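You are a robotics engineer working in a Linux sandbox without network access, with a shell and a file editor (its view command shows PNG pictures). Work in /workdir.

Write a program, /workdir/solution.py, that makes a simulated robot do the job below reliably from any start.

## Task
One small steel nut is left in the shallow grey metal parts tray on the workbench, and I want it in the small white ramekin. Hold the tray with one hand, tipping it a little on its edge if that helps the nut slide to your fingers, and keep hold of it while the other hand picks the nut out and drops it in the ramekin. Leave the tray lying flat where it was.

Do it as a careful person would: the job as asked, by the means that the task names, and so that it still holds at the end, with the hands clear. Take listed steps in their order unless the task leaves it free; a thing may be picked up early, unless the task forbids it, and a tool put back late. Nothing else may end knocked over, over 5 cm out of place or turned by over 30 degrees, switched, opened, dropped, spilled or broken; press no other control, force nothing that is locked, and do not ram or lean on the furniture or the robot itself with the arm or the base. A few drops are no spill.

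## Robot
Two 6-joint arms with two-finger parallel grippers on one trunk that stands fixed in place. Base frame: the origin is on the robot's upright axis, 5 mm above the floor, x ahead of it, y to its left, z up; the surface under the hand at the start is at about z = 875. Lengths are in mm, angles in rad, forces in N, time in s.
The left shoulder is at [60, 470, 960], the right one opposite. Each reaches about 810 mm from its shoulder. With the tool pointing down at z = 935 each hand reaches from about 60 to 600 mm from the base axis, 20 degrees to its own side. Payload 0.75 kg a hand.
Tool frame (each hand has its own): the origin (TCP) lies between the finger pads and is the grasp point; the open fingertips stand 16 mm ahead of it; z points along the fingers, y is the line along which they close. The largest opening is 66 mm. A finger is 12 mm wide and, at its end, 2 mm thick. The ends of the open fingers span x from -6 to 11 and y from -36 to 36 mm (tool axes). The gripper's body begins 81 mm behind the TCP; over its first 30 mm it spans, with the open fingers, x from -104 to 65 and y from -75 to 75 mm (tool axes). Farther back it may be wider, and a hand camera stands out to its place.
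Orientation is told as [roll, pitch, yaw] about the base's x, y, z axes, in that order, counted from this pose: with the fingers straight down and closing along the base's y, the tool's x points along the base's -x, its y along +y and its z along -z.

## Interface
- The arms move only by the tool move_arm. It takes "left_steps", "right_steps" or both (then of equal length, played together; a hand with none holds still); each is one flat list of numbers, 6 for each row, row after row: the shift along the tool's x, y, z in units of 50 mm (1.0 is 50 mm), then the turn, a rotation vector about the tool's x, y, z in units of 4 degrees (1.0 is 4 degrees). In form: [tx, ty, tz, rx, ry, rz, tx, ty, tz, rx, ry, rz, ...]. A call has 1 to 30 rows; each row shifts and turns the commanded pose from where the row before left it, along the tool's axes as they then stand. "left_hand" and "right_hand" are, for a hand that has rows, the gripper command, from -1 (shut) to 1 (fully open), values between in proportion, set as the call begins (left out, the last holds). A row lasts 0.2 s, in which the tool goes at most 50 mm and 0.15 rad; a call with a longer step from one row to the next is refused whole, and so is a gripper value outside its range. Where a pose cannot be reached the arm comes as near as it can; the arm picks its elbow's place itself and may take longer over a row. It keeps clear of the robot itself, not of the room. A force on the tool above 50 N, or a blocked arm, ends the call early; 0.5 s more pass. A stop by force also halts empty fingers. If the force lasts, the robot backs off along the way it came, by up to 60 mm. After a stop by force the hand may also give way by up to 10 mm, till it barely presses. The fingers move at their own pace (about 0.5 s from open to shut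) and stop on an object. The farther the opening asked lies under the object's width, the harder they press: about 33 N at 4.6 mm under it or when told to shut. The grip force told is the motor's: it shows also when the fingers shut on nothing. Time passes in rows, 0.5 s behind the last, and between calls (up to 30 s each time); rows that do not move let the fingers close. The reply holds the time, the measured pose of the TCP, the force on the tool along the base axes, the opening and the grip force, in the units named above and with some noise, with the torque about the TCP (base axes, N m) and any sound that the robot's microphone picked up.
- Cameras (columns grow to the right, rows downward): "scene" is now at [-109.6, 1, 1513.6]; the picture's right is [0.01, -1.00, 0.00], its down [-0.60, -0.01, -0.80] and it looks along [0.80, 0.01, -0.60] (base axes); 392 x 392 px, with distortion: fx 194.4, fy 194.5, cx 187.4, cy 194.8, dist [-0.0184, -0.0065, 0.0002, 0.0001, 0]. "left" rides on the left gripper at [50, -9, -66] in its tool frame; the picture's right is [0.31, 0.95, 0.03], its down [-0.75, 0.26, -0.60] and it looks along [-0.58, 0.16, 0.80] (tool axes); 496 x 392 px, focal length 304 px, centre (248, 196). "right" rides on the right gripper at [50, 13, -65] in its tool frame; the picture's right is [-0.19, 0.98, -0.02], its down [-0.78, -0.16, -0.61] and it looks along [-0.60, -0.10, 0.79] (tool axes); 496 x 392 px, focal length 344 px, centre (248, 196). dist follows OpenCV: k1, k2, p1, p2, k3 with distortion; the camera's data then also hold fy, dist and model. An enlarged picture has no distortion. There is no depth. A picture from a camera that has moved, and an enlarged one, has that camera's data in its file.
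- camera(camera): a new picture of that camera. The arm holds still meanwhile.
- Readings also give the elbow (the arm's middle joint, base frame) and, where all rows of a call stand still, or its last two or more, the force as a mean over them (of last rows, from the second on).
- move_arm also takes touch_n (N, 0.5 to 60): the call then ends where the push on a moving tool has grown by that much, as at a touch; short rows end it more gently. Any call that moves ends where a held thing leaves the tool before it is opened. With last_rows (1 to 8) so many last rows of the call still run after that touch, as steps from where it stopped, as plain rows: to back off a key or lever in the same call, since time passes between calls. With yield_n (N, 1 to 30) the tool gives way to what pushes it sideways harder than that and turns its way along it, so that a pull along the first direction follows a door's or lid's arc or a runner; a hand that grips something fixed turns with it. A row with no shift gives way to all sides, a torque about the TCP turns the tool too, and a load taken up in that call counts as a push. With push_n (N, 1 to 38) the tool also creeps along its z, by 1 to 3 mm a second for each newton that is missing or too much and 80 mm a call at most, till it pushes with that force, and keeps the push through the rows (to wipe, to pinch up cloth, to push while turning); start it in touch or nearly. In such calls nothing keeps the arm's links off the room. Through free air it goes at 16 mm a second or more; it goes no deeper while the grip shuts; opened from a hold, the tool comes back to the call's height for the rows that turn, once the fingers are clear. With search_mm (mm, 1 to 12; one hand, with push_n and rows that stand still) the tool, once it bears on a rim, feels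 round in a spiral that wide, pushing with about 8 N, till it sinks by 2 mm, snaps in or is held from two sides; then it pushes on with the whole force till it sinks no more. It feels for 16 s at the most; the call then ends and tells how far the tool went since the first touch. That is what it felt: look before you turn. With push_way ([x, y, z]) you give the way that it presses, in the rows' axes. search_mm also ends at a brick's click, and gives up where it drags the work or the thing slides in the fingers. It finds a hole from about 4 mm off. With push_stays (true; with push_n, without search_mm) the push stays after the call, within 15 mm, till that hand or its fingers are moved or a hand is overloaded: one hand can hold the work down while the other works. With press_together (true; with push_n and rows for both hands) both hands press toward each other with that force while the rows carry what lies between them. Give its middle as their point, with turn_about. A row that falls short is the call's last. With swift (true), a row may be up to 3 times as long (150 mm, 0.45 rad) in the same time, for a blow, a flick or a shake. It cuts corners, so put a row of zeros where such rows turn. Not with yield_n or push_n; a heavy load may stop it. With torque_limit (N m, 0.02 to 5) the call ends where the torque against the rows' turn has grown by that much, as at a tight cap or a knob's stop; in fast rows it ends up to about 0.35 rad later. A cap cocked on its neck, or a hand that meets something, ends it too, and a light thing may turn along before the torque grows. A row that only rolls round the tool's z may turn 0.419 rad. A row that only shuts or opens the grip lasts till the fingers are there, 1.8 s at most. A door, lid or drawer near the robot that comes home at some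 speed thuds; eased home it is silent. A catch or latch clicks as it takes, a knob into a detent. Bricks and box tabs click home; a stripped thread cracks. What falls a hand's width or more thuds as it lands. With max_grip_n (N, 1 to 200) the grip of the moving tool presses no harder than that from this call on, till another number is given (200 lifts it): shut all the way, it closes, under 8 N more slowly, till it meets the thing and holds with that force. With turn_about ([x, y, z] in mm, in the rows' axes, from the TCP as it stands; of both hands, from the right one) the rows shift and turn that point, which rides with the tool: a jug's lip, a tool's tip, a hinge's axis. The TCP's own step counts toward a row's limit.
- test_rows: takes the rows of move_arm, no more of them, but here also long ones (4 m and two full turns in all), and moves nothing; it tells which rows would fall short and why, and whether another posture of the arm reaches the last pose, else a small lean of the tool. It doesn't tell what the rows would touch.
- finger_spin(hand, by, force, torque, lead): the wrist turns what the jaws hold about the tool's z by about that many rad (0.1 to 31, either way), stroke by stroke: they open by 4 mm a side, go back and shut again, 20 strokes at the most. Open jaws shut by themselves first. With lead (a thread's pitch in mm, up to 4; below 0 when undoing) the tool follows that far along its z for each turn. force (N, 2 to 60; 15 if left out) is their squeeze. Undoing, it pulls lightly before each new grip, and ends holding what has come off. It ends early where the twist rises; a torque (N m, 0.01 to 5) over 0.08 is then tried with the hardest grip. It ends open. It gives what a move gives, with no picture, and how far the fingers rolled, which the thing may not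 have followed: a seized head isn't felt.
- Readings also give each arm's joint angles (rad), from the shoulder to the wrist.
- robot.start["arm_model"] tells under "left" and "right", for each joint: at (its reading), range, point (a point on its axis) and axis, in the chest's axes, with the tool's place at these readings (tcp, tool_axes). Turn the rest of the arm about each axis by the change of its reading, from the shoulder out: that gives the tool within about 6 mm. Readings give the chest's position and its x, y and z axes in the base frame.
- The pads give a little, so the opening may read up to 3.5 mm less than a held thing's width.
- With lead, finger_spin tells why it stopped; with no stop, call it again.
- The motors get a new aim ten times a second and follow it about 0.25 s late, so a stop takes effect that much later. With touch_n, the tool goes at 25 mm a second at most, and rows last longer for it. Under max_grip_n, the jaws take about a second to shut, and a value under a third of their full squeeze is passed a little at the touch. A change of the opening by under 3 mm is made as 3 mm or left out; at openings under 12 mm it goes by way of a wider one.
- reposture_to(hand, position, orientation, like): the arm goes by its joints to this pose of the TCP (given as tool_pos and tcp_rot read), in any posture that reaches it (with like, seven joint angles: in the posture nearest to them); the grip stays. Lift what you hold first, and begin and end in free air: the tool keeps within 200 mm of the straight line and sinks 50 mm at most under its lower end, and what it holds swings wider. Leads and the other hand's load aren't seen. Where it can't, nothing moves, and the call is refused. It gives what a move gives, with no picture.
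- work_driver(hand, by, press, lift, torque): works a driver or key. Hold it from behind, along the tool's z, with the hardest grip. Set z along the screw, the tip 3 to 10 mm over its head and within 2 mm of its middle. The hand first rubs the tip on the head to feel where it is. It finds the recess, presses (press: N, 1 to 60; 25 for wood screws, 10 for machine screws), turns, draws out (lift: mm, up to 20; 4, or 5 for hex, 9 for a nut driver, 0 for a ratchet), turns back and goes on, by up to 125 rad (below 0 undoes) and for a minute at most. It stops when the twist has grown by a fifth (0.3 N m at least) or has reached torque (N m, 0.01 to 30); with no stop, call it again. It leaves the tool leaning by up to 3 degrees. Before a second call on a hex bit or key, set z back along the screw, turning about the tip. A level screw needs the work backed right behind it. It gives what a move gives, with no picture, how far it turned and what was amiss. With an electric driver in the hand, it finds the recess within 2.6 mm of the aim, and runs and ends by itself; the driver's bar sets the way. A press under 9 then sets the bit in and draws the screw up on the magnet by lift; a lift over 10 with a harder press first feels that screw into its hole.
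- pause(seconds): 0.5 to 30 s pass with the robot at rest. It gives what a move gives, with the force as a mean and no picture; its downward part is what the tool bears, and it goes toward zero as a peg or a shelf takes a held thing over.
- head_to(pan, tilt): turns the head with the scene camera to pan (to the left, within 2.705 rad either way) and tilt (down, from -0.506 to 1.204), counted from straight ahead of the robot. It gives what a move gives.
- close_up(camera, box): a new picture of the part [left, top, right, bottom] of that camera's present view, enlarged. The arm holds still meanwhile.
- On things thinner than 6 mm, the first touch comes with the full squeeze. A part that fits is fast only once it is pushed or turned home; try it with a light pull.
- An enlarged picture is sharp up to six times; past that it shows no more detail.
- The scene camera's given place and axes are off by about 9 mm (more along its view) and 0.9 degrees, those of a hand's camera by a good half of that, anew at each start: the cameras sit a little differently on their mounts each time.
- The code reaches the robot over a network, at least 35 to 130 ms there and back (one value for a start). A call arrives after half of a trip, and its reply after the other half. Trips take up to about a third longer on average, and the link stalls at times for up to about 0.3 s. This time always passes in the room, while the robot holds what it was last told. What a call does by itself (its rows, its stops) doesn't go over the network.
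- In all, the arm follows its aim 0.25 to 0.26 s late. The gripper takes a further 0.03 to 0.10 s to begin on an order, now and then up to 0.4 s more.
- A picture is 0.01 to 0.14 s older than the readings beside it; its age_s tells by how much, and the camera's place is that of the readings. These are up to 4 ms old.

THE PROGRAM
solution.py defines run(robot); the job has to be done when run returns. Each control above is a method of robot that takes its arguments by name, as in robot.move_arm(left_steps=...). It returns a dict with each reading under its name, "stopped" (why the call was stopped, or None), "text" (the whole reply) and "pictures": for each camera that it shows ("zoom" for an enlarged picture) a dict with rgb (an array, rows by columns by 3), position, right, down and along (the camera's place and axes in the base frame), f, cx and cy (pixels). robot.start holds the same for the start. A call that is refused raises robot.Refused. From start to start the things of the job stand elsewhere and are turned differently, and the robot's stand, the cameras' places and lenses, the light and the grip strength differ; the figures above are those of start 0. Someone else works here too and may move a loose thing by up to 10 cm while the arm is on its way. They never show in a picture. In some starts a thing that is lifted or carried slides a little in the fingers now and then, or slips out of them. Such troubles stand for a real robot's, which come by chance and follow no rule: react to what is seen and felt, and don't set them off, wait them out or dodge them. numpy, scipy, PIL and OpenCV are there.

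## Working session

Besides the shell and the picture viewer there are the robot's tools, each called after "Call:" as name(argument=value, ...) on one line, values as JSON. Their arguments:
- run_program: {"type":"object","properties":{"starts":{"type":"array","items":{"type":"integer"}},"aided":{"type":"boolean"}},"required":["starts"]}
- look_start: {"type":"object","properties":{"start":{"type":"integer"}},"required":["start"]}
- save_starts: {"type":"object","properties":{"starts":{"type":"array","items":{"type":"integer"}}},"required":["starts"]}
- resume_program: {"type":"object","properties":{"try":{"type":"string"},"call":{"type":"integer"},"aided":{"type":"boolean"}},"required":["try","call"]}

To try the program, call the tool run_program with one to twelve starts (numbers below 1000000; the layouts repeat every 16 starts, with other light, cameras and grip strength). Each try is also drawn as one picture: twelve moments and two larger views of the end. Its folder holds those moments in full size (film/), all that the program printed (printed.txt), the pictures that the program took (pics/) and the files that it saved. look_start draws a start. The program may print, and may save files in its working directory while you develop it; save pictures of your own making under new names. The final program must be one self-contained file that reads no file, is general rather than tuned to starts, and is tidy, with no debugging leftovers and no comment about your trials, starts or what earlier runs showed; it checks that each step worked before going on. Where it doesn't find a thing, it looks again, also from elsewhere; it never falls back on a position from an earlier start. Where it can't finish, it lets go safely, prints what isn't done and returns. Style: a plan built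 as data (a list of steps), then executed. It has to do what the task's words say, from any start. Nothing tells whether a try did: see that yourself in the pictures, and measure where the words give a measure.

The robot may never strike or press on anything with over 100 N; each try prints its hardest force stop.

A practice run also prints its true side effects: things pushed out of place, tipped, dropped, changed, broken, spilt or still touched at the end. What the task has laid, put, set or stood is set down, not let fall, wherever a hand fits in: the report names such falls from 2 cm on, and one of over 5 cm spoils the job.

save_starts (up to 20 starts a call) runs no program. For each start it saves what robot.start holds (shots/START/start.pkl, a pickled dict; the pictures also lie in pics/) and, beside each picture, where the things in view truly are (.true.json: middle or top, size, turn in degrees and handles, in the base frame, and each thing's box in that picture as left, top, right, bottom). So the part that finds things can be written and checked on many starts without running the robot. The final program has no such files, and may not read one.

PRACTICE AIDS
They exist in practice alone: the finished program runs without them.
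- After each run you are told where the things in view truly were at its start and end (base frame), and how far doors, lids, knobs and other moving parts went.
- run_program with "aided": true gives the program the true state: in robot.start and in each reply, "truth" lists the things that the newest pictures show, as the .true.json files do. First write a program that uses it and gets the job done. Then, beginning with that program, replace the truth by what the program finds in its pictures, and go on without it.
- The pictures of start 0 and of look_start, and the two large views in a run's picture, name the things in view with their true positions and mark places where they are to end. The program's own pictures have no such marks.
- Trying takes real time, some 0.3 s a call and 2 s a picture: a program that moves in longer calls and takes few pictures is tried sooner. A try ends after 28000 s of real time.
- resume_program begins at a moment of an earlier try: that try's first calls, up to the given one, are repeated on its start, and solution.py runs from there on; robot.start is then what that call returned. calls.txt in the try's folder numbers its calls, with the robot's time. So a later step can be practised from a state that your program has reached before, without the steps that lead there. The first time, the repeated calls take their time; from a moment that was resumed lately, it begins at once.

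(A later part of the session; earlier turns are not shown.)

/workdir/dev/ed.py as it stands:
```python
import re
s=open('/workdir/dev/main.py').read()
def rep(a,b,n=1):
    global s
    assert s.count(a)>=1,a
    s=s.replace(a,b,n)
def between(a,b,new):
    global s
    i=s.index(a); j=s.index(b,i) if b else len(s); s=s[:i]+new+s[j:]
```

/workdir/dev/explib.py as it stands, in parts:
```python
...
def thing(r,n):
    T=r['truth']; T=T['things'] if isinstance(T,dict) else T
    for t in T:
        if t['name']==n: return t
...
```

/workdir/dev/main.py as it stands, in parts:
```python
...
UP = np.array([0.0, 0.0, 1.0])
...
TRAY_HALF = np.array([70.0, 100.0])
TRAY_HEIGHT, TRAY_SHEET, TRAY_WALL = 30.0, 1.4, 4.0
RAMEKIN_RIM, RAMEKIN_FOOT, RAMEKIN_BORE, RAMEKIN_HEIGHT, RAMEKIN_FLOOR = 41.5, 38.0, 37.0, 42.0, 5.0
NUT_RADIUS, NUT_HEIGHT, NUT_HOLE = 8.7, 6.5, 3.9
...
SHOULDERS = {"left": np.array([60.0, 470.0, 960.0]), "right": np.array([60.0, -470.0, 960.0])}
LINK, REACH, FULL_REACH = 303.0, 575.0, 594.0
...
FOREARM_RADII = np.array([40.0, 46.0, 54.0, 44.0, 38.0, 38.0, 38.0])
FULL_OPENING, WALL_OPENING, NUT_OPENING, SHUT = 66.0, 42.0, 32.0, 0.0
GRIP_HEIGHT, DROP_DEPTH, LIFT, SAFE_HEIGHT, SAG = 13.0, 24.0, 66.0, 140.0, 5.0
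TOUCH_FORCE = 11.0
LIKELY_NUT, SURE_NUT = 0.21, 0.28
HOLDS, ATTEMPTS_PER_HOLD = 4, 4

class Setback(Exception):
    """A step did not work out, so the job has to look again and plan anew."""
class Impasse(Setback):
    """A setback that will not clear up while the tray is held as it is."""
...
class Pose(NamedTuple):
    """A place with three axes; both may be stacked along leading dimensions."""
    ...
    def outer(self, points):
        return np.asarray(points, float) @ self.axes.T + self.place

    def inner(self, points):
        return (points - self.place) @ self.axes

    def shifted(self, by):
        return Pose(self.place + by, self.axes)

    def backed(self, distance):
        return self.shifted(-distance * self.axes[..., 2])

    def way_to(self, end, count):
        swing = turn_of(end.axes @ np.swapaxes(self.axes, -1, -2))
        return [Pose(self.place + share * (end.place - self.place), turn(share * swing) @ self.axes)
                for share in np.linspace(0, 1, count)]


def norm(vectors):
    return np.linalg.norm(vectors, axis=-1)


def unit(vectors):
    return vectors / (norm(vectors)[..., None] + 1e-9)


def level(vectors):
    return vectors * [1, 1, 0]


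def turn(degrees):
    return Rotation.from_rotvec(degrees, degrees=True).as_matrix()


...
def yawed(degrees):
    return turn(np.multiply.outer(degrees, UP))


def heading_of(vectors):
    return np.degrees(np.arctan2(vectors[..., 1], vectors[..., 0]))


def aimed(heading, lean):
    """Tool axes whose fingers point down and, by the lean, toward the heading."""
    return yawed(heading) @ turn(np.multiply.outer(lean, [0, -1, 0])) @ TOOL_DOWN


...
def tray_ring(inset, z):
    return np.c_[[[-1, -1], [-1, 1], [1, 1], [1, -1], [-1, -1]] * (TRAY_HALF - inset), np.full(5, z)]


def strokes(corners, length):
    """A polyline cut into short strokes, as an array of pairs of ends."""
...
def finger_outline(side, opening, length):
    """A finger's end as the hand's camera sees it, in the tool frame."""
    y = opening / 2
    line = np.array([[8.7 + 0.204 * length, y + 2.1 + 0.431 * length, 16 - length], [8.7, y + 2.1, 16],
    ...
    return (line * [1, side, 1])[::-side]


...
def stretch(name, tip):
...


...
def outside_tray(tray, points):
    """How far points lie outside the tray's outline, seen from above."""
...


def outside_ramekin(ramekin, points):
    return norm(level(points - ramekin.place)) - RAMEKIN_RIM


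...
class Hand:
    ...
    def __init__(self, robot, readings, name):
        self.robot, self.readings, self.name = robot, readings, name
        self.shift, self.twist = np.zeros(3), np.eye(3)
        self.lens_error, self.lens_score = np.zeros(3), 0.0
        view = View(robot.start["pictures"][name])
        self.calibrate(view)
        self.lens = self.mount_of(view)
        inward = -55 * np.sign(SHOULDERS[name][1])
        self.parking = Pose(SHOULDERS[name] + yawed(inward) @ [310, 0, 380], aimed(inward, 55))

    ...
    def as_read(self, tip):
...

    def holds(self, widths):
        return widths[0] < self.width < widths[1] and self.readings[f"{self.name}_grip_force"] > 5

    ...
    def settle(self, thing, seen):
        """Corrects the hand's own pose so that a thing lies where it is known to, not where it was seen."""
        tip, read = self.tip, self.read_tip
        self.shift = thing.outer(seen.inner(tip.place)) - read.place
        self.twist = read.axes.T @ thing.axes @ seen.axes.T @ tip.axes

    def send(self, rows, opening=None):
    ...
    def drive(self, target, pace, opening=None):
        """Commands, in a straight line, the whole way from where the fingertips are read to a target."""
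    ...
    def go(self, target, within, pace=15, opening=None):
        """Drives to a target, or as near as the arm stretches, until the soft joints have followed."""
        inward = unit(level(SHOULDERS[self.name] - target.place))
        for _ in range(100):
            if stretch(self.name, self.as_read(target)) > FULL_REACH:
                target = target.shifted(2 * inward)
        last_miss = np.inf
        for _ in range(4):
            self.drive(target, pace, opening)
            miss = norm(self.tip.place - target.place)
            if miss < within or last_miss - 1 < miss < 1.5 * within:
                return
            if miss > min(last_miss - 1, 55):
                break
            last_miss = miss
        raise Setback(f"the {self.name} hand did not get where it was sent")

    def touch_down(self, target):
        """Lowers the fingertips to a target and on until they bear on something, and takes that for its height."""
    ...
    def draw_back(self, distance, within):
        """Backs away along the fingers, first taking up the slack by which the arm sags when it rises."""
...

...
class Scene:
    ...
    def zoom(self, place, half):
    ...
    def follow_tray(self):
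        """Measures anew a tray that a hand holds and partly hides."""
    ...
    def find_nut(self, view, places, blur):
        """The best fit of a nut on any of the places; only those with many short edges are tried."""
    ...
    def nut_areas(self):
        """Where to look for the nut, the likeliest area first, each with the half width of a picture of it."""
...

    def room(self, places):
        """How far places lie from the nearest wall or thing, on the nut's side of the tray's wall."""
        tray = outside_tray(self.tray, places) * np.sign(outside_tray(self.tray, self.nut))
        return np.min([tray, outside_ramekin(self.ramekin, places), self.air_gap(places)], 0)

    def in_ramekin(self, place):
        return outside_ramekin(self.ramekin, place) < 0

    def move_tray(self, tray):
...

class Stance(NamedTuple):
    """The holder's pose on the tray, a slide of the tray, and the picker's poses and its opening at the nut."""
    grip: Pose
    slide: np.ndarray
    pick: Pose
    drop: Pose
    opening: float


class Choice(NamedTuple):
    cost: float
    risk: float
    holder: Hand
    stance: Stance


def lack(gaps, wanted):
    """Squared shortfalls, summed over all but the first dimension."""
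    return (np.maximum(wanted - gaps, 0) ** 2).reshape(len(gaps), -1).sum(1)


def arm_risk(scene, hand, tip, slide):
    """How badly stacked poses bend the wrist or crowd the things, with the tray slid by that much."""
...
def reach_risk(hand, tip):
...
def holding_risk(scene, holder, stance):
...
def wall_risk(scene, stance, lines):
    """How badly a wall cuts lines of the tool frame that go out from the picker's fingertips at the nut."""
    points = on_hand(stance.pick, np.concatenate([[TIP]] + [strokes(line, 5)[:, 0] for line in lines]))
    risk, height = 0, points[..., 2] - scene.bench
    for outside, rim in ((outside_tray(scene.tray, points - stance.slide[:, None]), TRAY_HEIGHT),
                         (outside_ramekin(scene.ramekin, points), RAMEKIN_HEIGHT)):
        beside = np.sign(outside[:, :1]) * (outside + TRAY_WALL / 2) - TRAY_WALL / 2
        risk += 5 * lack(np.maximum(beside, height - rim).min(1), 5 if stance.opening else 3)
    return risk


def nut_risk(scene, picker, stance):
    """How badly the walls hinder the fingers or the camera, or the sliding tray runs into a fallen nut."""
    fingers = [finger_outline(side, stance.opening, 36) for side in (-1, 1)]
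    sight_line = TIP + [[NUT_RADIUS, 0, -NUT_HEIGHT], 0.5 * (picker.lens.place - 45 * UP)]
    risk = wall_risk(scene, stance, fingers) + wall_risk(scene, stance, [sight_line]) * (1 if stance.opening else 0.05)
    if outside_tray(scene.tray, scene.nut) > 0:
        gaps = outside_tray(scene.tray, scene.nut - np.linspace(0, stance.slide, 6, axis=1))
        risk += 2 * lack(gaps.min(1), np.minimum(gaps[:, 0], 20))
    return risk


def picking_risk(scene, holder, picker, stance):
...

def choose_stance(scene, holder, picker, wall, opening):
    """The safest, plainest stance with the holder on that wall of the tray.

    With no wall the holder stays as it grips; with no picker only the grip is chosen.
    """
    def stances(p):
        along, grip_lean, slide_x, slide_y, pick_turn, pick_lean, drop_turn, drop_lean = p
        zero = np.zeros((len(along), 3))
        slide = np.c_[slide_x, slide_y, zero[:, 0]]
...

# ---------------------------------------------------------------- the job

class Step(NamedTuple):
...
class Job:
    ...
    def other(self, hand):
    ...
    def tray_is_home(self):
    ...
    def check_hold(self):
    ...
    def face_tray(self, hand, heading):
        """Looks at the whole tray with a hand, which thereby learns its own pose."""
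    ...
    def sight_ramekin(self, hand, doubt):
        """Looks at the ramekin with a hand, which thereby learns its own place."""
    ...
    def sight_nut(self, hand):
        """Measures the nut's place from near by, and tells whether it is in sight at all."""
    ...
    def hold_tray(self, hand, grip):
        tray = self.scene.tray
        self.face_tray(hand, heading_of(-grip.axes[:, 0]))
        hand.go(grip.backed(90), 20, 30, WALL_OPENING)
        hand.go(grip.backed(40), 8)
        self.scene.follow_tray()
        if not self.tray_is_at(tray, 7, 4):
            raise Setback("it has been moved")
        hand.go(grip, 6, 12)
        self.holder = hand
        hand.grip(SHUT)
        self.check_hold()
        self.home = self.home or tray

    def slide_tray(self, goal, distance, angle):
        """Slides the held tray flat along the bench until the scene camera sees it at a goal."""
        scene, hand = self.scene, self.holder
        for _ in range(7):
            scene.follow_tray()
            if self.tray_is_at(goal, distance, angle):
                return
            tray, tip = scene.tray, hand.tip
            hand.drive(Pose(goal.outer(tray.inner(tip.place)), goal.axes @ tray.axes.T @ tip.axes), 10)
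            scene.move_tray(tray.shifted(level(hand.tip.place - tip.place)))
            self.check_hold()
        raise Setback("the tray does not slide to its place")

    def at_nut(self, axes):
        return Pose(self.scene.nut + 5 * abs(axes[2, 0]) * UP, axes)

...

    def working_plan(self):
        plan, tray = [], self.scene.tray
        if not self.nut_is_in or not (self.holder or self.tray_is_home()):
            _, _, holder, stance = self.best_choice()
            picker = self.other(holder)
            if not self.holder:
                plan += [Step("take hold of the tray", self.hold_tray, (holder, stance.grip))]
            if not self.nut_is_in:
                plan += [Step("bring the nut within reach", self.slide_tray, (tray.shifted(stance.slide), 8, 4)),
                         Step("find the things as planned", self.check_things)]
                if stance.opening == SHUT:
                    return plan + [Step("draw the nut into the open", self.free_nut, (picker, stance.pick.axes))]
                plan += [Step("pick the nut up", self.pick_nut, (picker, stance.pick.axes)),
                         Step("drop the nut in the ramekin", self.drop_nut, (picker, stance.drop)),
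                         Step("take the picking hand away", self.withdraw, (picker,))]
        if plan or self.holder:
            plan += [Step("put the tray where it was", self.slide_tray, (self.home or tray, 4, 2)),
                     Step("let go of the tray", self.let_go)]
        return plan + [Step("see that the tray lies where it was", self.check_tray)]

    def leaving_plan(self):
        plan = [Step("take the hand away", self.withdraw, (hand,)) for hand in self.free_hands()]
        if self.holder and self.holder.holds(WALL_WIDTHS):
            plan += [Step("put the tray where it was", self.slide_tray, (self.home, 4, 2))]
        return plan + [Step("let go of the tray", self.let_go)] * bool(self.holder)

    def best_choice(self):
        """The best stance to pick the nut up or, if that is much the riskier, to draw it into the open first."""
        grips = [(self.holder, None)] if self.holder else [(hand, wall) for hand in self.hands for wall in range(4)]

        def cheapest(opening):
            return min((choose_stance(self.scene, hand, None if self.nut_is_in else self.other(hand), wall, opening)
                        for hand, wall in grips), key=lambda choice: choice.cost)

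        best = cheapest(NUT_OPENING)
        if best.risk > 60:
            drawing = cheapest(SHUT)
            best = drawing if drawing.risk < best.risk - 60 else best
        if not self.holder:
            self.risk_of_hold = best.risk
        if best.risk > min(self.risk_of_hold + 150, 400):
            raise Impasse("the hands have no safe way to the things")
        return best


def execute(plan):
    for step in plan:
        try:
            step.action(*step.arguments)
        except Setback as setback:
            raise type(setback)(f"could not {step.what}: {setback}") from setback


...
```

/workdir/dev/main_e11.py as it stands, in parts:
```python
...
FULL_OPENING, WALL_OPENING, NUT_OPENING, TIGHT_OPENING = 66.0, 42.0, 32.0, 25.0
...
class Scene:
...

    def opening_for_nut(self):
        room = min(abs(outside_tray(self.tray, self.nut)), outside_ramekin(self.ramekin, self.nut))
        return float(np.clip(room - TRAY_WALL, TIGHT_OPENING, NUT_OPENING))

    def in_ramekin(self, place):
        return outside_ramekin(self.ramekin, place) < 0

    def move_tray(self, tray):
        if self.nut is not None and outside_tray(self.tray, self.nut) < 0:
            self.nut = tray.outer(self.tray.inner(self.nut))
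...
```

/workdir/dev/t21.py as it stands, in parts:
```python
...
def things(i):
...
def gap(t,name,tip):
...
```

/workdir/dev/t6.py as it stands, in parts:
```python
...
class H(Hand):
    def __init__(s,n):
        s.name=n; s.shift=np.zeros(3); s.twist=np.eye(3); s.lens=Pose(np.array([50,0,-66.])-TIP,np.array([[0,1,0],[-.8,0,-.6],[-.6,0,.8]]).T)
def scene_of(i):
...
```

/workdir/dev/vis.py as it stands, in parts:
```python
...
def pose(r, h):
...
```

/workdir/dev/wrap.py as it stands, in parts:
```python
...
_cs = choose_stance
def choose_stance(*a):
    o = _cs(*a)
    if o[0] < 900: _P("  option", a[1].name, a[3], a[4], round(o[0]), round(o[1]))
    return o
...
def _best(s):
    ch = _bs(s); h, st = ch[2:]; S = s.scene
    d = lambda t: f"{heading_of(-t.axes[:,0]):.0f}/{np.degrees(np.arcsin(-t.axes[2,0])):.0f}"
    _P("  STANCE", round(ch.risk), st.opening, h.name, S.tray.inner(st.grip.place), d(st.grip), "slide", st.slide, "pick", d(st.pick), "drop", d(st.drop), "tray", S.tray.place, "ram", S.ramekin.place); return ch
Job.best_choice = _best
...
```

Call:
run_program(starts=[501], aided=true)

```text
start 501: the program ran to its end; ended at 214 s after 193 calls; force stops 0; side effects: bolt tray is still touched; picture: runs/017_start501/film.png
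truly, at the start (base frame, mm): bolt tray middle [489.0, 9.0, 891.0], turned -90.0 degrees; steel nut middle [489.0, 39.0, 883.0], turned -90.0 degrees; ramekin middle [418.0, 208.0, 897.0], turned -168.0 degrees; tin of beeswax middle [330.0, -112.0, 886.0], turned -52.0 degrees; empty ginger beer can middle [340.0, 343.0, 934.0], turned -124.0 degrees; boot brush middle [342.0, -242.0, 896.0], turned -59.0 degrees; empty lemonade can middle [261.0, 451.0, 934.0], turned -132.0 degrees; can crusher ram middle [496.0, 510.0, 1054.0], slid to -0.0 (shut 0.0, open 122.0); can crusher lever middle [542.0, 475.0, 1239.0], turned to -0.0 degrees (shut 0.0, open 115.0); rubber boot middle [366.0, -479.0, 1062.0], turned -63.0 degrees; empty tonic can middle [356.0, 558.0, 934.0], turned -65.0 degrees
truly, at the end (base frame, mm): bolt tray middle [447.0, 9.0, 891.0], turned -99.0 degrees; steel nut middle [491.0, -87.0, 883.0], turned 18.0 degrees; ramekin middle [418.0, 210.0, 897.0], turned -168.0 degrees; tin of beeswax middle [326.0, -118.0, 886.0], turned -52.0 degrees; screwdriver middle [680.0, -116.0, 889.0], turned -90.0 degrees; boot brush middle [342.0, -242.0, 896.0], turned -59.0 degrees; screwdriver middle [667.0, -190.0, 890.0], turned -91.0 degrees; fourteen millimetre spanner middle [642.0, -439.0, 878.0], turned -95.0 degrees; rubber boot middle [401.0, -505.0, 1062.0], turned -83.0 degrees; can crusher lever middle [542.0, 475.0, 1239.0], turned to -0.0 degrees (shut 0.0, open 115.0)
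truly, parts that move: can crusher ram slides from 0 (shut) to 122 (open) mm: -0 at the start, -0 to -0 on the way, -0 at the end; can crusher lever turns from 0 (shut) to 115 (open) degrees: -0 at the start, -0 to -0 on the way, -0 at the end
.4 F [-16. -14.  -4.]
back tray ([454.0, 66.0, 909.0], -94.0, 11) nut [ 5. 82.  8.] w 2.4 F [ 2.  0. 27.]
Setback: could not pick the nut up: the tray is not at the hand.
Setback: could not put the tray where it was: the tray is not at the hand.
start tray ([436.0, 17.0, 891.0], -97.0, 0) nut [-17. -80.  -3.] w 2.4 F [6. 6. 5.]
(0, 1) 4 tray ([434.0, 12.0, 897.0], -97.0, 3) nut [-16. -81.   1.] w 2.4 F [-17. -12.  -2.]
(0, 1) 8 tray ([432.0, 13.0, 904.0], -96.0, 7) nut [-16. -80.   7.] w 2.4 F [-19. -15.  -3.]
(0, 1) 12 tray ([430.0, 17.0, 911.0], -96.0, 11) nut [-14. -74.  11.] w 2.4 F [-20. -16.  -5.]
(0, 1) 16 tray ([429.0, 19.0, 917.0], -95.0, 15) nut [-11. -51.  10.] w 2.4 F [-23. -20.  -7.]
(0, 1) 20 tray ([428.0, 22.0, 923.0], -94.0, 19) nut [ -4.  88. -34.] w 2.4 F [-25. -22.  -8.]
(0, 1) 24 tray ([429.0, 25.0, 927.0], -94.0, 20) nut [ -5.  88. -35.] w 2.4 F [ -9. -10.  -2.]
(0, 1) 28 tray ([429.0, 25.0, 927.0], -94.0, 20) nut [ -5.  88. -36.] w 2.4 F [1. 1. 3.]
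back tray ([436.0, 18.0, 891.0], -97.0, 0) nut [ 7. 86. -3.] w 2.7 F [ 9.  9. 13.]
(1, 0) 4 tray ([437.0, 16.0, 893.0], -97.0, 1) nut [ 7. 86. -4.] w 2.4 F [-15.  -5.   7.]
(1, 0) 8 tray ([438.0, 15.0, 897.0], -97.0, 5) nut [ 6. 86. -3.] w 2.4 F [-14.  -6.   7.]
(1, 0) 12 tray ([440.0, 15.0, 902.0], -97.0, 9) nut [ 7. 86. -2.] w 2.4 F [-14.  -7.   7.]
(1, 0) 16 tray ([442.0, 13.0, 907.0], -97.0, 14) nut [13. 86. -4.] w 2.4 F [-17.  -8.   7.]
(1, 0) 20 tray ([444.0, 13.0, 911.0], -97.0, 17) nut [ 31.  83. -10.] w 2.4 F [-16.  -8.   6.]
(1, 0) 24 tray ([446.0, 12.0, 915.0], -97.0, 21) nut [ 61.  80. -23.] w 2.4 F [-18.  -9.   6.]
(1, 0) 28 tray ([449.0, 11.0, 920.0], -97.0, 25) nut [ 61.  81. -28.] w 2.4 F [-20. -10.   4.]
back tray ([442.0, 15.0, 891.0], -98.0, 0) nut [69. 79. -3.] w 2.4 F [10.  9. 13.]
(0, -1) 4 tray ([442.0, 14.0, 895.0], -98.0, 2) nut [69. 80.  0.] w 2.4 F [13.  9. 12.]
(0, -1) 8 tray ([442.0, 13.0, 900.0], -98.0, 5) nut [69. 80.  4.] w 2.4 F [ 9.  8. 11.]
(0, -1) 12 tray ([442.0, 12.0, 907.0], -98.0, 9) nut [70. 78. 10.] w 2.4 F [ 9.  9. 10.]
(0, -1) 16 tray ([445.0, 6.0, 913.0], -98.0, 13) nut [69. 69. 14.] w 2.4 F [3. 4. 9.]
(0, -1) 20 tray ([445.0, 3.0, 919.0], -98.0, 17) nut [66. 52. 14.] w 2.4 F [2. 4. 9.]
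(0, -1) 24 tray ([446.0, 0.0, 925.0], -98.0, 20) nut [62. 26. 10.] w 2.4 F [2. 2. 8.]
(0, -1) 28 tray ([446.0, -4.0, 931.0], -98.0, 24) nut [ 47. -84. -44.] w 2.4 F [2. 3. 9.]
back tray ([447.0, 9.0, 891.0], -99.0, 0) nut [ 44. -97.  -8.] w 2.4 F [-13.  -9.   6.]
```

```bash
cd /workdir/runs; head -64 017_start501/printed.txt | cut -c1-100 | sed 's/\.0//g' | awk 'NR<=30'; grep -n "TRUE \(rubber\|tin\|ramekin\)\|SETB" 017_start501/log.txt | cut -c1-80 | head -20
```

```text
start tray ([490, 6, 891], -91, 0) nut [ 1. 31. -8.] w 2.4 F [-6. -7.  3.]
(0, 1) 4 tray ([490, 6, 896], -92, 3) nut [ 0. 31. -9.] w 2.4 F [-15. -17.  -3.]
(0, 1) 8 tray ([490, 7, 903], -92, 7) nut [  0.  31. -11.] w 2.4 F [-16. -20.  -3.]
(0, 1) 12 tray ([490, 11, 910], -92, 11) nut [  1.  30. -14.] w 2.4 F [-16. -23.  -4.]
(0, 1) 16 tray ([490, 15, 916], -92, 15) nut [  1.  39. -18.] w 2.4 F [-12. -18.  -3.]
(0, 1) 20 tray ([489, 23, 917], -91, 15) nut [  0.  60. -25.] w 2.4 F [ 8. 10.  2.]
(0, 1) 24 tray ([487, 21, 915], -91, 14) nut [  1.  78. -27.] w 3 F [-0. -3. -2.]
(0, 1) 28 tray ([485, 19, 914], -91, 14) nut [  1.  85. -28.] w 3.3 F [-4. -9. -6.]
back tray ([496, 13, 906], -92, 9) nut [ 2. 89.  6.] w 2.4 F [ 6.  8. 22.]
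Setback: could not pick the nut up: the tray is not at the hand.
Setback: could not put the tray where it was: the tray is not at the hand.
start tray ([448, 53, 891], -93, 0) nut [ 2. 81. -8.] w 2.4 F [24. 16.  7.]
(0, 1) 4 tray ([441, 54, 898], -92, 4) nut [  1.  81. -13.] w 2.4 F [-22. -18.  -4.]
(0, 1) 8 tray ([439, 56, 905], -92, 8) nut [  1.  80. -19.] w 2.4 F [-26. -23.  -5.]
(0, 1) 12 tray ([441, 60, 915], -91, 10) nut [  0.  79. -22.] w 2.4 F [-20. -17.  -5.]
(0, 1) 16 tray ([439, 59, 909], -91, 10) nut [  0.  79. -22.] w 2.4 F [8. 4. 4.]
(0, 1) 20 tray ([435, 59, 908], -92, 10) nut [  0.  79. -22.] w 2.4 F [-14. -14.  -3.]
(0, 1) 24 tray ([435, 59, 908], -91, 10) nut [  0.  79. -22.] w 2.4 F [-17. -14.  -4.]
(0, 1) 28 tray ([435, 59, 908], -91, 10) nut [  0.  79. -22.] w 2.4 F [-16. -14.  -4.]
back tray ([454, 66, 909], -94, 11) nut [ 5. 82.  8.] w 2.4 F [ 2.  0. 27.]
Setback: could not pick the nut up: the tray is not at the hand.
Setback: could not put the tray where it was: the tray is not at the hand.
start tray ([436, 17, 891], -97, 0) nut [-17. -80.  -3.] w 2.4 F [6. 6. 5.]
(0, 1) 4 tray ([434, 12, 897], -97, 3) nut [-16. -81.   1.] w 2.4 F [-17. -12.  -2.]
(0, 1) 8 tray ([432, 13, 904], -96, 7) nut [-16. -80.   7.] w 2.4 F [-19. -15.  -3.]
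(0, 1) 12 tray ([430, 17, 911], -96, 11) nut [-14. -74.  11.] w 2.4 F [-20. -16.  -5.]
(0, 1) 16 tray ([429, 19, 917], -95, 15) nut [-11. -51.  10.] w 2.4 F [-23. -20.  -7.]
(0, 1) 20 tray ([428, 22, 923], -94, 19) nut [ -4.  88. -34.] w 2.4 F [-25. -22.  -8.]
(0, 1) 24 tray ([429, 25, 927], -94, 20) nut [ -5.  88. -35.] w 2.4 F [ -9. -10.  -2.]
(0, 1) 28 tray ([429, 25, 927], -94, 20) nut [ -5.  88. -36.] w 2.4 F [1. 1. 3.]
70:SETBACK could not pick the nut up: the tray is not at the hand
74:SETBACK could not put the tray where it was: the tray is not at the hand
102:    TRUE rubber boot [ 370. -475. 1062.] -68.0 0 rel [-127. -496.  171.]
107:    TRUE rubber boot [ 402. -482. 1062.] -85.0 0 rel [ -95. -503.  171.]
152:SETBACK could not pick the nut up: the tray is not at the hand
155:    TRUE ramekin [418. 210. 897.] -168.0 0 rel [-36. 144. -12.]
157:SETBACK could not put the tray where it was: the tray is not at the hand
168:    TRUE rubber boot [ 402. -493. 1062.] -84.0 0 rel [ -38. -501.  171.]
170:    TRUE rubber boot [ 401. -501. 1062.] -83.0 0 rel [ -39. -509.  171.]
172:    TRUE rubber boot [ 401. -505. 1062.] -83.0 0 rel [ -39. -513.  171.]
271:    TRUE tin of beeswax [ 328. -114.  886.] -53.0 0 rel [-106. -126.  -11.]
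289:    TRUE tin of beeswax [ 326. -118.  886.] -52.0 0 rel [-110. -136.   -6.]
```

```bash
cd /workdir/dev; grep -m2 STANCE ../runs/017_start501/log.txt | cut -c1-110; cp main.py main_e13.py; cat > e14.py <<'E'
exec(open('ed.py').read())
rep("NUT_OPENING, SHUT = 66.0, 42.0, 32.0, 0.0","NUT_OPENING, TIGHT_OPENING, SHUT = 66.0, 42.0, 32.0, 26.0, 0.0")
rep("TOUCH_FORCE = 11.0","FIRST_TILT, STEEPEST_TILT, TOUCH_FORCE = 8.0, 24.0, 11.0")
rep("HOLDS, ATTEMPTS_PER_HOLD = 4, 4","SMALL_RISK, GREAT_RISK = 40.0, 400.0\nHOLDS, ATTEMPTS_PER_HOLD = 3, 6")
rep('''def outside_ramekin(''','''def tipped(tray, tip, downhill, angle):
    """The pose of a hand on the tray once that is tipped on the edge toward one of its own axes."""
    edge = tray.outer(downhill * np.r_[TRAY_HALF, 0])
    tilt = turn(angle * np.cross(UP, tray.axes @ downhill))
    return Pose(edge + (tip.place - edge) @ tilt.T, tilt @ tip.axes)


def outside_ramekin(''')
rep('''    def way_to(self''','''    def carried(self, start, end):
        """This pose, riding on something that goes from one pose to another."""
        return Pose(end.outer(start.inner(self.place)), end.axes @ start.axes.T @ self.axes)

    def way_to(self''')
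rep("hand.drive(Pose(goal.outer(tray.inner(tip.place)), goal.axes @ tray.axes.T @ tip.axes), 10)","hand.drive(tip.carried(tray, goal), 10)")
rep('''        tip, read = self.tip, self.read_tip
        self.shift = thing.outer(seen.inner(tip.place)) - read.place
        self.twist = read.axes.T @ thing.axes @ seen.axes.T @ tip.axes
''','''        tip, read = self.tip.carried(seen, thing), self.read_tip
        self.shift, self.twist = tip.place - read.place, read.axes.T @ tip.axes
''')
rep('''        last_miss = np.inf
        for _ in range(4):
            self.drive''','''        last_miss, in_vain = np.inf, 0.0
        for _ in range(5):
            self.drive''')
rep('''            if miss > min(last_miss - 1, 55):
''','''            in_vain += miss * (miss > min(last_miss - 1, 55))
            if in_vain > 20:
''')
between("    def room(self","    def in_ramekin(",'''    def opening_for_nut(self):
        room = min(abs(outside_tray(self.tray, self.nut)), outside_ramekin(self.ramekin, self.nut))
        return float(np.clip(room - TRAY_WALL, TIGHT_OPENING, NUT_OPENING))

    def way_to_fingers(self, holder):
        """The way, in the tray's frame, from the nut to where it is best picked: near the middle, off the holder."""
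        return self.tray.inner(self.tray.place + [8, -25 * holder.side, 0]) - level(self.tray.inner(self.nut))

''')
rep('''        self.shift, self.twist = np.zeros(3), np.eye(3)
        self.lens_error''','''        self.side = np.sign(SHOULDERS[name][1])
        self.shift, self.twist = np.zeros(3), np.eye(3)
        self.lens_error''')
rep("inward = -55 * np.sign(SHOULDERS[name][1])","inward = -55 * self.side")
between("class Stance(","def lack(",'''class Stance(NamedTuple):
    """The pose of the hand on the tray, a slide of the tray, and the other hand's poses at the nut and ramekin."""
    grip: Pose
    slide: np.ndarray
    pick: Pose
    drop: Pose


class Choice(NamedTuple):
    """A stance for picking the nut up or, with a way downhill, for tipping the tray."""
    cost: float
    risk: float
    holder: Hand
    stance: Stance
    downhill: np.ndarray | None


''')
rep("5 if stance.opening else 3)","5)")
rep("finger_outline(side, stance.opening, 36)","finger_outline(side, scene.opening_for_nut(), 42)")
rep("TIP + [[NUT_RADIUS, 0, -NUT_HEIGHT], 0.5 * (picker.lens.place - 45 * UP)]","TIP + [[NUT_RADIUS / 2, 0, -NUT_HEIGHT], 0.5 * (picker.lens.place - 45 * UP)]")
rep("wall_risk(scene, stance, [sight_line]) * (1 if stance.opening else 0.05)","0.3 * wall_risk(scene, stance, [sight_line])")
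between("def choose_stance(","# ---------------------------------------------------------------- the job",'''def tipping_risk(scene, holder, stance, downhill):
    tip = tipped(scene.tray, stance.grip, downhill, STEEPEST_TILT - 4).shifted(stance.slide)
    return 0.3 * reach_risk(holder, tip) + arm_risk(scene, holder, tip, stance.slide)


def grips_on_wall(tray, holder, along, lean):
    """Poses on the wall that is on the holder's own side; from any other its elbow would swing far out."""
    walls = strokes(tray.outer(tray_ring(TRAY_WALL / 2, GRIP_HEIGHT)), np.inf)
    a, b = walls[np.argmax(holder.side * unit(walls.mean(1) - tray.place)[:, 1])]
    way = unit(b - a) * np.sign(b[0] - a[0])
    return Pose((a + b) / 2 + np.outer(along, way) * (norm(b - a) / 2 - 32), aimed(heading_of(way), lean))


def choose_stance(scene, holder, holds, picker=None, downhill=None):
    """The safest, plainest stance to hold the tray, and to pick from it or tip it; a hold that exists is kept."""
    def stances(p):
        along, grip_lean, slide_x, slide_y, pick_turn, pick_lean, drop_turn, drop_lean = p
        zero = np.zeros((len(along), 3))
        slide = np.c_[slide_x, slide_y, zero[:, 0]]
        if holds:
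            grip = Pose(holder.tip.place + zero, holder.tip.axes + zero[:, None])
        else:
            grip = grips_on_wall(scene.tray, holder, along, grip_lean)
        if picker is None:
            return Stance(grip, slide, grip, grip)
        nut = scene.nut + slide * (outside_tray(scene.tray, scene.nut) < 0)
        mouth, shoulder = scene.ramekin.place + RAMEKIN_HEIGHT * UP, SHOULDERS[picker.name]
        drop = Pose(mouth, aimed(heading_of(mouth - shoulder) + drop_turn, drop_lean)).backed(-DROP_DEPTH)
        return Stance(grip, slide, Pose(nut, aimed(heading_of(nut - shoulder) + pick_turn, pick_lean)), drop)

    def risks(p):
        stance = stances(p)
        risk = holding_risk(scene, holder, stance)
        if picker is not None:
            roll = heading_of(-stance.pick.axes[..., 0]) - heading_of(-stance.drop.axes[..., 0])
            risk += picking_risk(scene, holder, picker, stance) + lack(150 - np.maximum(abs(roll), abs(p[4] - p[6])), 0)
        if downhill is not None:
            risk += tipping_risk(scene, holder, stance, downhill)
        return risk

    def costs(p):
        leans, turns = p[[1, 5, 7]] - 20, p[[4, 6]]
        return risks(p) + 0.5 * np.hypot(p[2], p[3]) + 0.04 * (leans ** 2).sum(0) + 0.004 * (turns ** 2).sum(0)

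    bounds = [(-1, 0.2), (5, 42), (-230, 120), (-200, 200), (-120, 120), (-15, 31), (-100, 100), (0, 38)]
    found = differential_evolution(costs, bounds, popsize=14, maxiter=150, tol=0.02, atol=1, seed=0, polish=False,
                                   vectorized=True, updating="deferred")
    grip, slide, pick, drop = stances(found.x[:, None])
    grip, pick, drop = (Pose(tip.place[0], tip.axes[0]) for tip in (grip, pick, drop))
    return Choice(found.fun, risks(found.x[:, None])[0], holder, Stance(grip, slide[0], pick, drop), downhill)


''')
between("    def at_nut(self","        self.check_hold()\n        hand.grip(SHUT)\n        self.picked_at",'''    def tip_tray(self, downhill):
        """Tips the held tray on an edge, just steeply enough for the nut to creep to the fingers' place."""
        scene, hand = self.scene, self.holder
        flat, angle, (places, half) = hand.tip, FIRST_TILT, scene.nut_areas()[0]
        try:
            hand.drive(tipped(scene.tray, flat, downhill, angle), 12)
            for _ in range(24):
                view, before = scene.zoom(scene.tray.place, half), scene.nut
                view.camera = view.camera.carried(hand.tip, flat)
                fit = scene.find_nut(view, places, 1)
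                scene.nut = fit.pose.place if fit.score > LIKELY_NUT else before
                progress = (scene.nut - before) @ scene.tray.axes @ downhill
                if scene.way_to_fingers(hand) @ downhill < 10 + progress:
                    break
                steeper = tipped(scene.tray, flat, downhill, angle + 2)
                if progress < 5 and angle < STEEPEST_TILT and hand.reaches(steeper):
                    angle += 2
                    hand.drive(steeper, 12)
                self.check_hold()
        finally:
            hand.go(flat, 5, 12)
        scene.follow_tray()

    def pick_nut(self, hand, axes, opening):
        def at_nut():
            return Pose(self.scene.nut + 5 * abs(axes[2, 0]) * UP, axes)

        self.face_tray(hand, heading_of(-axes[:, 0]))
        if not hand.reaches(at_nut()):
            raise Setback("it is out of reach")
        for _ in range(3):
            hand.go(at_nut().backed(80), 20, 30, opening)
            if not self.sight_nut(hand) and outside_ramekin(self.scene.ramekin, self.scene.nut) < RAMEKIN_HEIGHT:
                with suppress(Setback):
                    self.sight_ramekin(hand, 8)
            for back, within in ((45, 9), (20, 7)):
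                hand.go(at_nut().backed(back), within)
                self.sight_nut(hand)
            hand.touch_down(at_nut())
            self.sight_nut(hand)
            miss = (hand.tip.place - self.scene.nut) @ yawed(heading_of(axes[:, 1]))
            if (abs(miss[:2]) < [7, 3.5]).all():
                break
            hand.draw_back(50, 20)
        else:
            raise Setback("the fingers do not get round it")
''')
rep('''    def holds(self, widths):''','''    def reaches(self, tip):
        return stretch(self.name, self.as_read(tip)) < FULL_REACH

    def holds(self, widths):''')
rep("if stretch(self.name, self.as_read(target)) > FULL_REACH:","if not self.reaches(target):")
between("    def working_plan(","    def leaving_plan(",'''    def working_plan(self):
        plan, tray = [], self.scene.tray
        if not self.nut_is_in or not (self.holder or self.tray_is_home()):
            _, _, holder, stance, downhill = self.best_choice()
            picker = self.other(holder)
            if not self.holder:
                plan += [Step("take hold of the tray", self.hold_tray, (holder, stance.grip))]
            if not self.nut_is_in:
                plan += [Step("bring the tray within reach", self.slide_tray, (tray.shifted(stance.slide), 8, 4))]
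                if downhill is not None:
                    return plan + [Step("let the nut slide to the fingers", self.tip_tray, (downhill,))]
                opening = self.scene.opening_for_nut()
                plan += [Step("find the things as planned", self.check_things),
                         Step("pick the nut up", self.pick_nut, (picker, stance.pick.axes, opening)),
                         Step("drop the nut in the ramekin", self.drop_nut, (picker, stance.drop)),
                         Step("take the picking hand away", self.withdraw, (picker,))]
        if plan or self.holder:
            plan += [Step("put the tray where it was", self.slide_tray, (self.home or tray, 4, 2)),
                     Step("let go of the tray", self.let_go)]
        return plan + [Step("see that the tray lies where it was", self.check_tray)]

''')
between("    def best_choice(","def execute(",'''    def choices(self, holder):
        """The stance to pick the nut up and, if that is risky where the nut lies, the one to tip the tray."""
        scene, holds = self.scene, holder is self.holder
        picking = choose_stance(scene, holder, holds, None if self.nut_is_in else self.other(holder))
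        yield picking
        if picking.risk > SMALL_RISK and not self.nut_is_in and outside_tray(scene.tray, scene.nut) < 0:
            for way in np.diag(scene.way_to_fingers(holder)):
                if norm(way) > 28:
                    tipping = choose_stance(scene, holder, holds, downhill=unit(way))
                    yield tipping._replace(cost=tipping.cost + 100 - norm(way))

    def best_choice(self):
        holders = [self.holder] if self.holder else self.hands
        best = min((choice for holder in holders for choice in self.choices(holder)), key=lambda choice: choice.cost)
        if not self.holder:
            self.risk_of_hold = best.risk
        if best.risk > min(self.risk_of_hold + GREAT_RISK / 2, GREAT_RISK):
            raise Impasse("the hands have no safe way to the things")
        return best


''')
open('main.py','w').write(s)
w=open('wrap.py').read()
w=w.replace("h, st = ch[2:];","h, st = ch[2:4];").replace("st.opening, h.name","ch.downhill, h.name").replace("def choose_stance(*a):\n    o = _cs(*a)","def choose_stance(*a, **k):\n    o = _cs(*a, **k)").replace("a[3], a[4],","o.downhill,")
open('wrap.py','w').write(w)
E
python e14.py; sed -i "s/s.name=n; /s.name=n; s.side=np.sign(SHOULDERS[n][1]); /" t6.py; cat > t17.py <<'E'
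from t21 import *
class HH(H):
    tip=None
rng=np.random.default_rng(int(sys.argv[1]))
for i in list(W)[int(sys.argv[1])::2]:
    S=scene_of(i); out=[]; J=Job.__new__(Job); J.scene=S; J.hands=[HH('right'),HH('left')]; J.holder=None; J.nut_is_in=False
    c=J.best_choice(); out.append(f"{c.holder.name[0]}{c.risk:.0f} {c.downhill}"); J.holder=c.holder; J.holder.tip=c.stance.grip.shifted(c.stance.slide); S.move_tray(S.tray.shifted(c.stance.slide))
    for name,p in (('near',(-56,30)),('left',(-10,87)),('far',(57,30)),('rt',(0,-60)),('fl',(45,75)),('nr',(-34,-14))):
        S.nut=S.tray.outer([*p,4]); C=list(J.choices(J.holder)); c=min(C,key=lambda c:c.cost); s=c.stance
        tips=[s.grip.shifted(s.slide)]+([tipped(S.tray,s.grip,c.downhill,24).shifted(s.slide)] if c.downhill is not None else [])
        g=min([gap(t,'right',tip)[0] for t in things(i) for tip in tips])
        out.append(f"{name} {C[0].risk:.0f}"+(f">T{c.risk:.0f}" if c.downhill is not None else "")+f" s{s.slide[0]:.0f},{s.slide[1]:.0f} g{g:.0f}")
    print(f"{i:2}",'|'.join(out),flush=True)
E
export OMP_NUM_THREADS=1 OPENBLAS_NUM_THREADS=1; python t17.py 0 > o1.txt & python t17.py 1 > o2.txt; wait; sort -n o1.txt o2.txt
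```

```text
  STANCE 0 32.0 right [-14.2 -98.   13. ] -2/19 slide [-0.9  0.7  0. ] pick -57/25 drop -32/18 tray [475.6  14
  STANCE 1 32.0 right [ 68. -63.  13.] 87/37 slide [-47.8  32.2   0. ] pick -101/-13 drop -41/23 tray [483.8  
 1 r0 None|near 361>T4 s-33,-46 g28|left 358>T0 s1,0 g32|far 106>T1 s16,5 g26|rt 2212>T6 s-33,-48 g27|fl 274>T0 s1,0 g32|nr 326>T4 s-33,-46 g28
 2 r0 None|near 163>T0 s-32,-65 g32|left 309>T0 s-0,0 g46|far 93>T1 s1,0 g23|rt 1951>T0 s-37,-77 g40|fl 82>T0 s-0,0 g46|nr 425>T0 s-32,-65 g32
 3 r0 None|near 414>T0 s-7,-4 g51|left 616>T0 s1,0 g43|far 392>T0 s0,-0 g43|rt 2578>T0 s0,-0 g57|fl 379>T0 s1,0 g43|nr 795>T0 s-7,-4 g51
 4 r0 None|near 361>T0 s-1,-1 g35|left 610>T1 s-27,2 g32|far 356>T0 s-0,-1 g34|rt 3147>T0 s-0,-0 g34|fl 347>T0 s-0,-1 g34|nr 722>T0 s-0,-0 g34
 5 r0 None|near 136>T0 s-2,-2 g5|left 529>T0 s-0,1 g13|far 171>T0 s13,4 g29|rt 1820>T0 s-10,-13 g32|fl 54>T0 s-0,1 g13|nr 620>T0 s-2,-2 g5
 6 r2 None|near 238>T103 s0,-100 g-23|left 611>T2 s3,-3 g22|far 372>T1 s32,-33 g33|rt 1953>T35 s13,-113 g-1|fl 118>T2 s3,-3 g22|nr 574>T35 s13,-113 g-1
 7 r0 None|near 880>T0 s-1,1 g42|left 888>T0 s-0,-0 g20|far 393>T0 s0,0 g38|rt 3117>T0 s0,-1 g42|fl 572>T0 s-0,-0 g20|nr 818>T0 s-1,1 g42
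 8 r0 None|near 206>T0 s-43,-31 g12|left 616>T0 s-0,-1 g8|far 374>T0 s-1,-0 g46|rt 2267>T0 s-37,-46 g41|fl 79>T0 s-0,-1 g8|nr 599>T0 s-43,-31 g12
 9 r0 None|near 987>T1 s-8,-12 g43|left 1252>T1 s3,2 g38|far 502>T0 s1,2 g49|rt 3163>T8 s26,-62 g49|fl 700>T1 s3,2 g38|nr 808>T1 s-8,-12 g43
10 r1 None|near 141>T2 s-42,-25 g20|left 535>T0 s1,0 g24|far 171>T0 s-1,-0 g38|rt 1785>T1 s-27,-26 g22|fl 54>T0 s1,0 g24|nr 649>T1 s-27,-26 g22
11 r0 None|near 179>T4 s-48,14 g5|left 586>T1 s-0,-0 g17|far 360>T1 s14,10 g37|rt 2216>T1 s33,-76 g19|fl 86>T1 s-0,-0 g17|nr 689>T4 s-48,14 g5
12 r3 None|near 210>T3 s-105,26 g37|left 602>T0 s0,1 g31|far 252>T0 s-1,0 g51|rt 1612>T74 s-26,-65 g22|fl 70>T0 s0,1 g31|nr 565>T3 s-105,26 g37
13 r0 None|near 134>T52 s-25,-79 g-1|left 502>T0 s-1,-0 g16|far 188>T0 s-0,-0 g25|rt 1818>T11 s-26,-67 g2|fl 53>T0 s-1,-0 g16|nr 548>T11 s-26,-67 g2
14 r0 None|near 362>T1 s-5,-60 g20|left 633>T0 s-0,-1 g34|far 371>T1 s12,-6 g34|rt 2446>T0 s-5,-64 g42|fl 275>T0 s-0,-1 g34|nr 660>T1 s-5,-60 g20
15 r6 None|near 973>T8 s5,-133 g49|left 909>T0 s0,0 g62|far 719>T0 s0,0 g83|rt 3819>T2 s3,-72 g56|fl 784>T0 s0,0 g62|nr 994>T2 s3,-72 g56
```

```bash
cd /workdir; ls; ls dev; wc -l dev/main.py dev/main_v12.py solution.py
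```

```text
dev
lst.py
m.png
m2.png
m_left.png
m_right.png
m_scene.png
pics
runs
shots
solution.py
start0
a.txt
a1.txt
a2.txt
a3.txt
b.txt
data.py
e1.py
e10.py
e11.py
e12.py
e13.py
e14.py
e2.py
e3.py
e4.py
e5.py
e6.py
e7.py
e8.py
e9.py
ed.py
edit1.py
exp5.py
exp6.py
exp7.py
explib.py
fing.py
fing2.py
fing3.py
fits.py
hook_boot.py
hook_drag.py
hook_drop.py
hook_tip.py
hv.pkl
i0.pkl
i1.pkl
lost.pkl
lost2.pkl
main.py
main_e11.py
main_e13.py
main_e8.py
main_v12.py
mont.py
o1.txt
o14.txt
o2.txt
r19.sh
show.py
t10.py
t11.py
t12.py
t13.py
t14.py
t15.py
t16.py
t17.py
t18.py
t19.py
t2.py
t20.py
t21.py
t22.py
t23.py
t24.py
t25.py
t26.py
t27.py
t28.py
t3.py
t4.py
t5.py
t6.py
t7.py
t8.py
t9.py
tr.py
vis.py
wides.pkl
wrap.py
  1247 dev/main.py
  1052 dev/main_v12.py
  1300 solution.py
  3599 total
```

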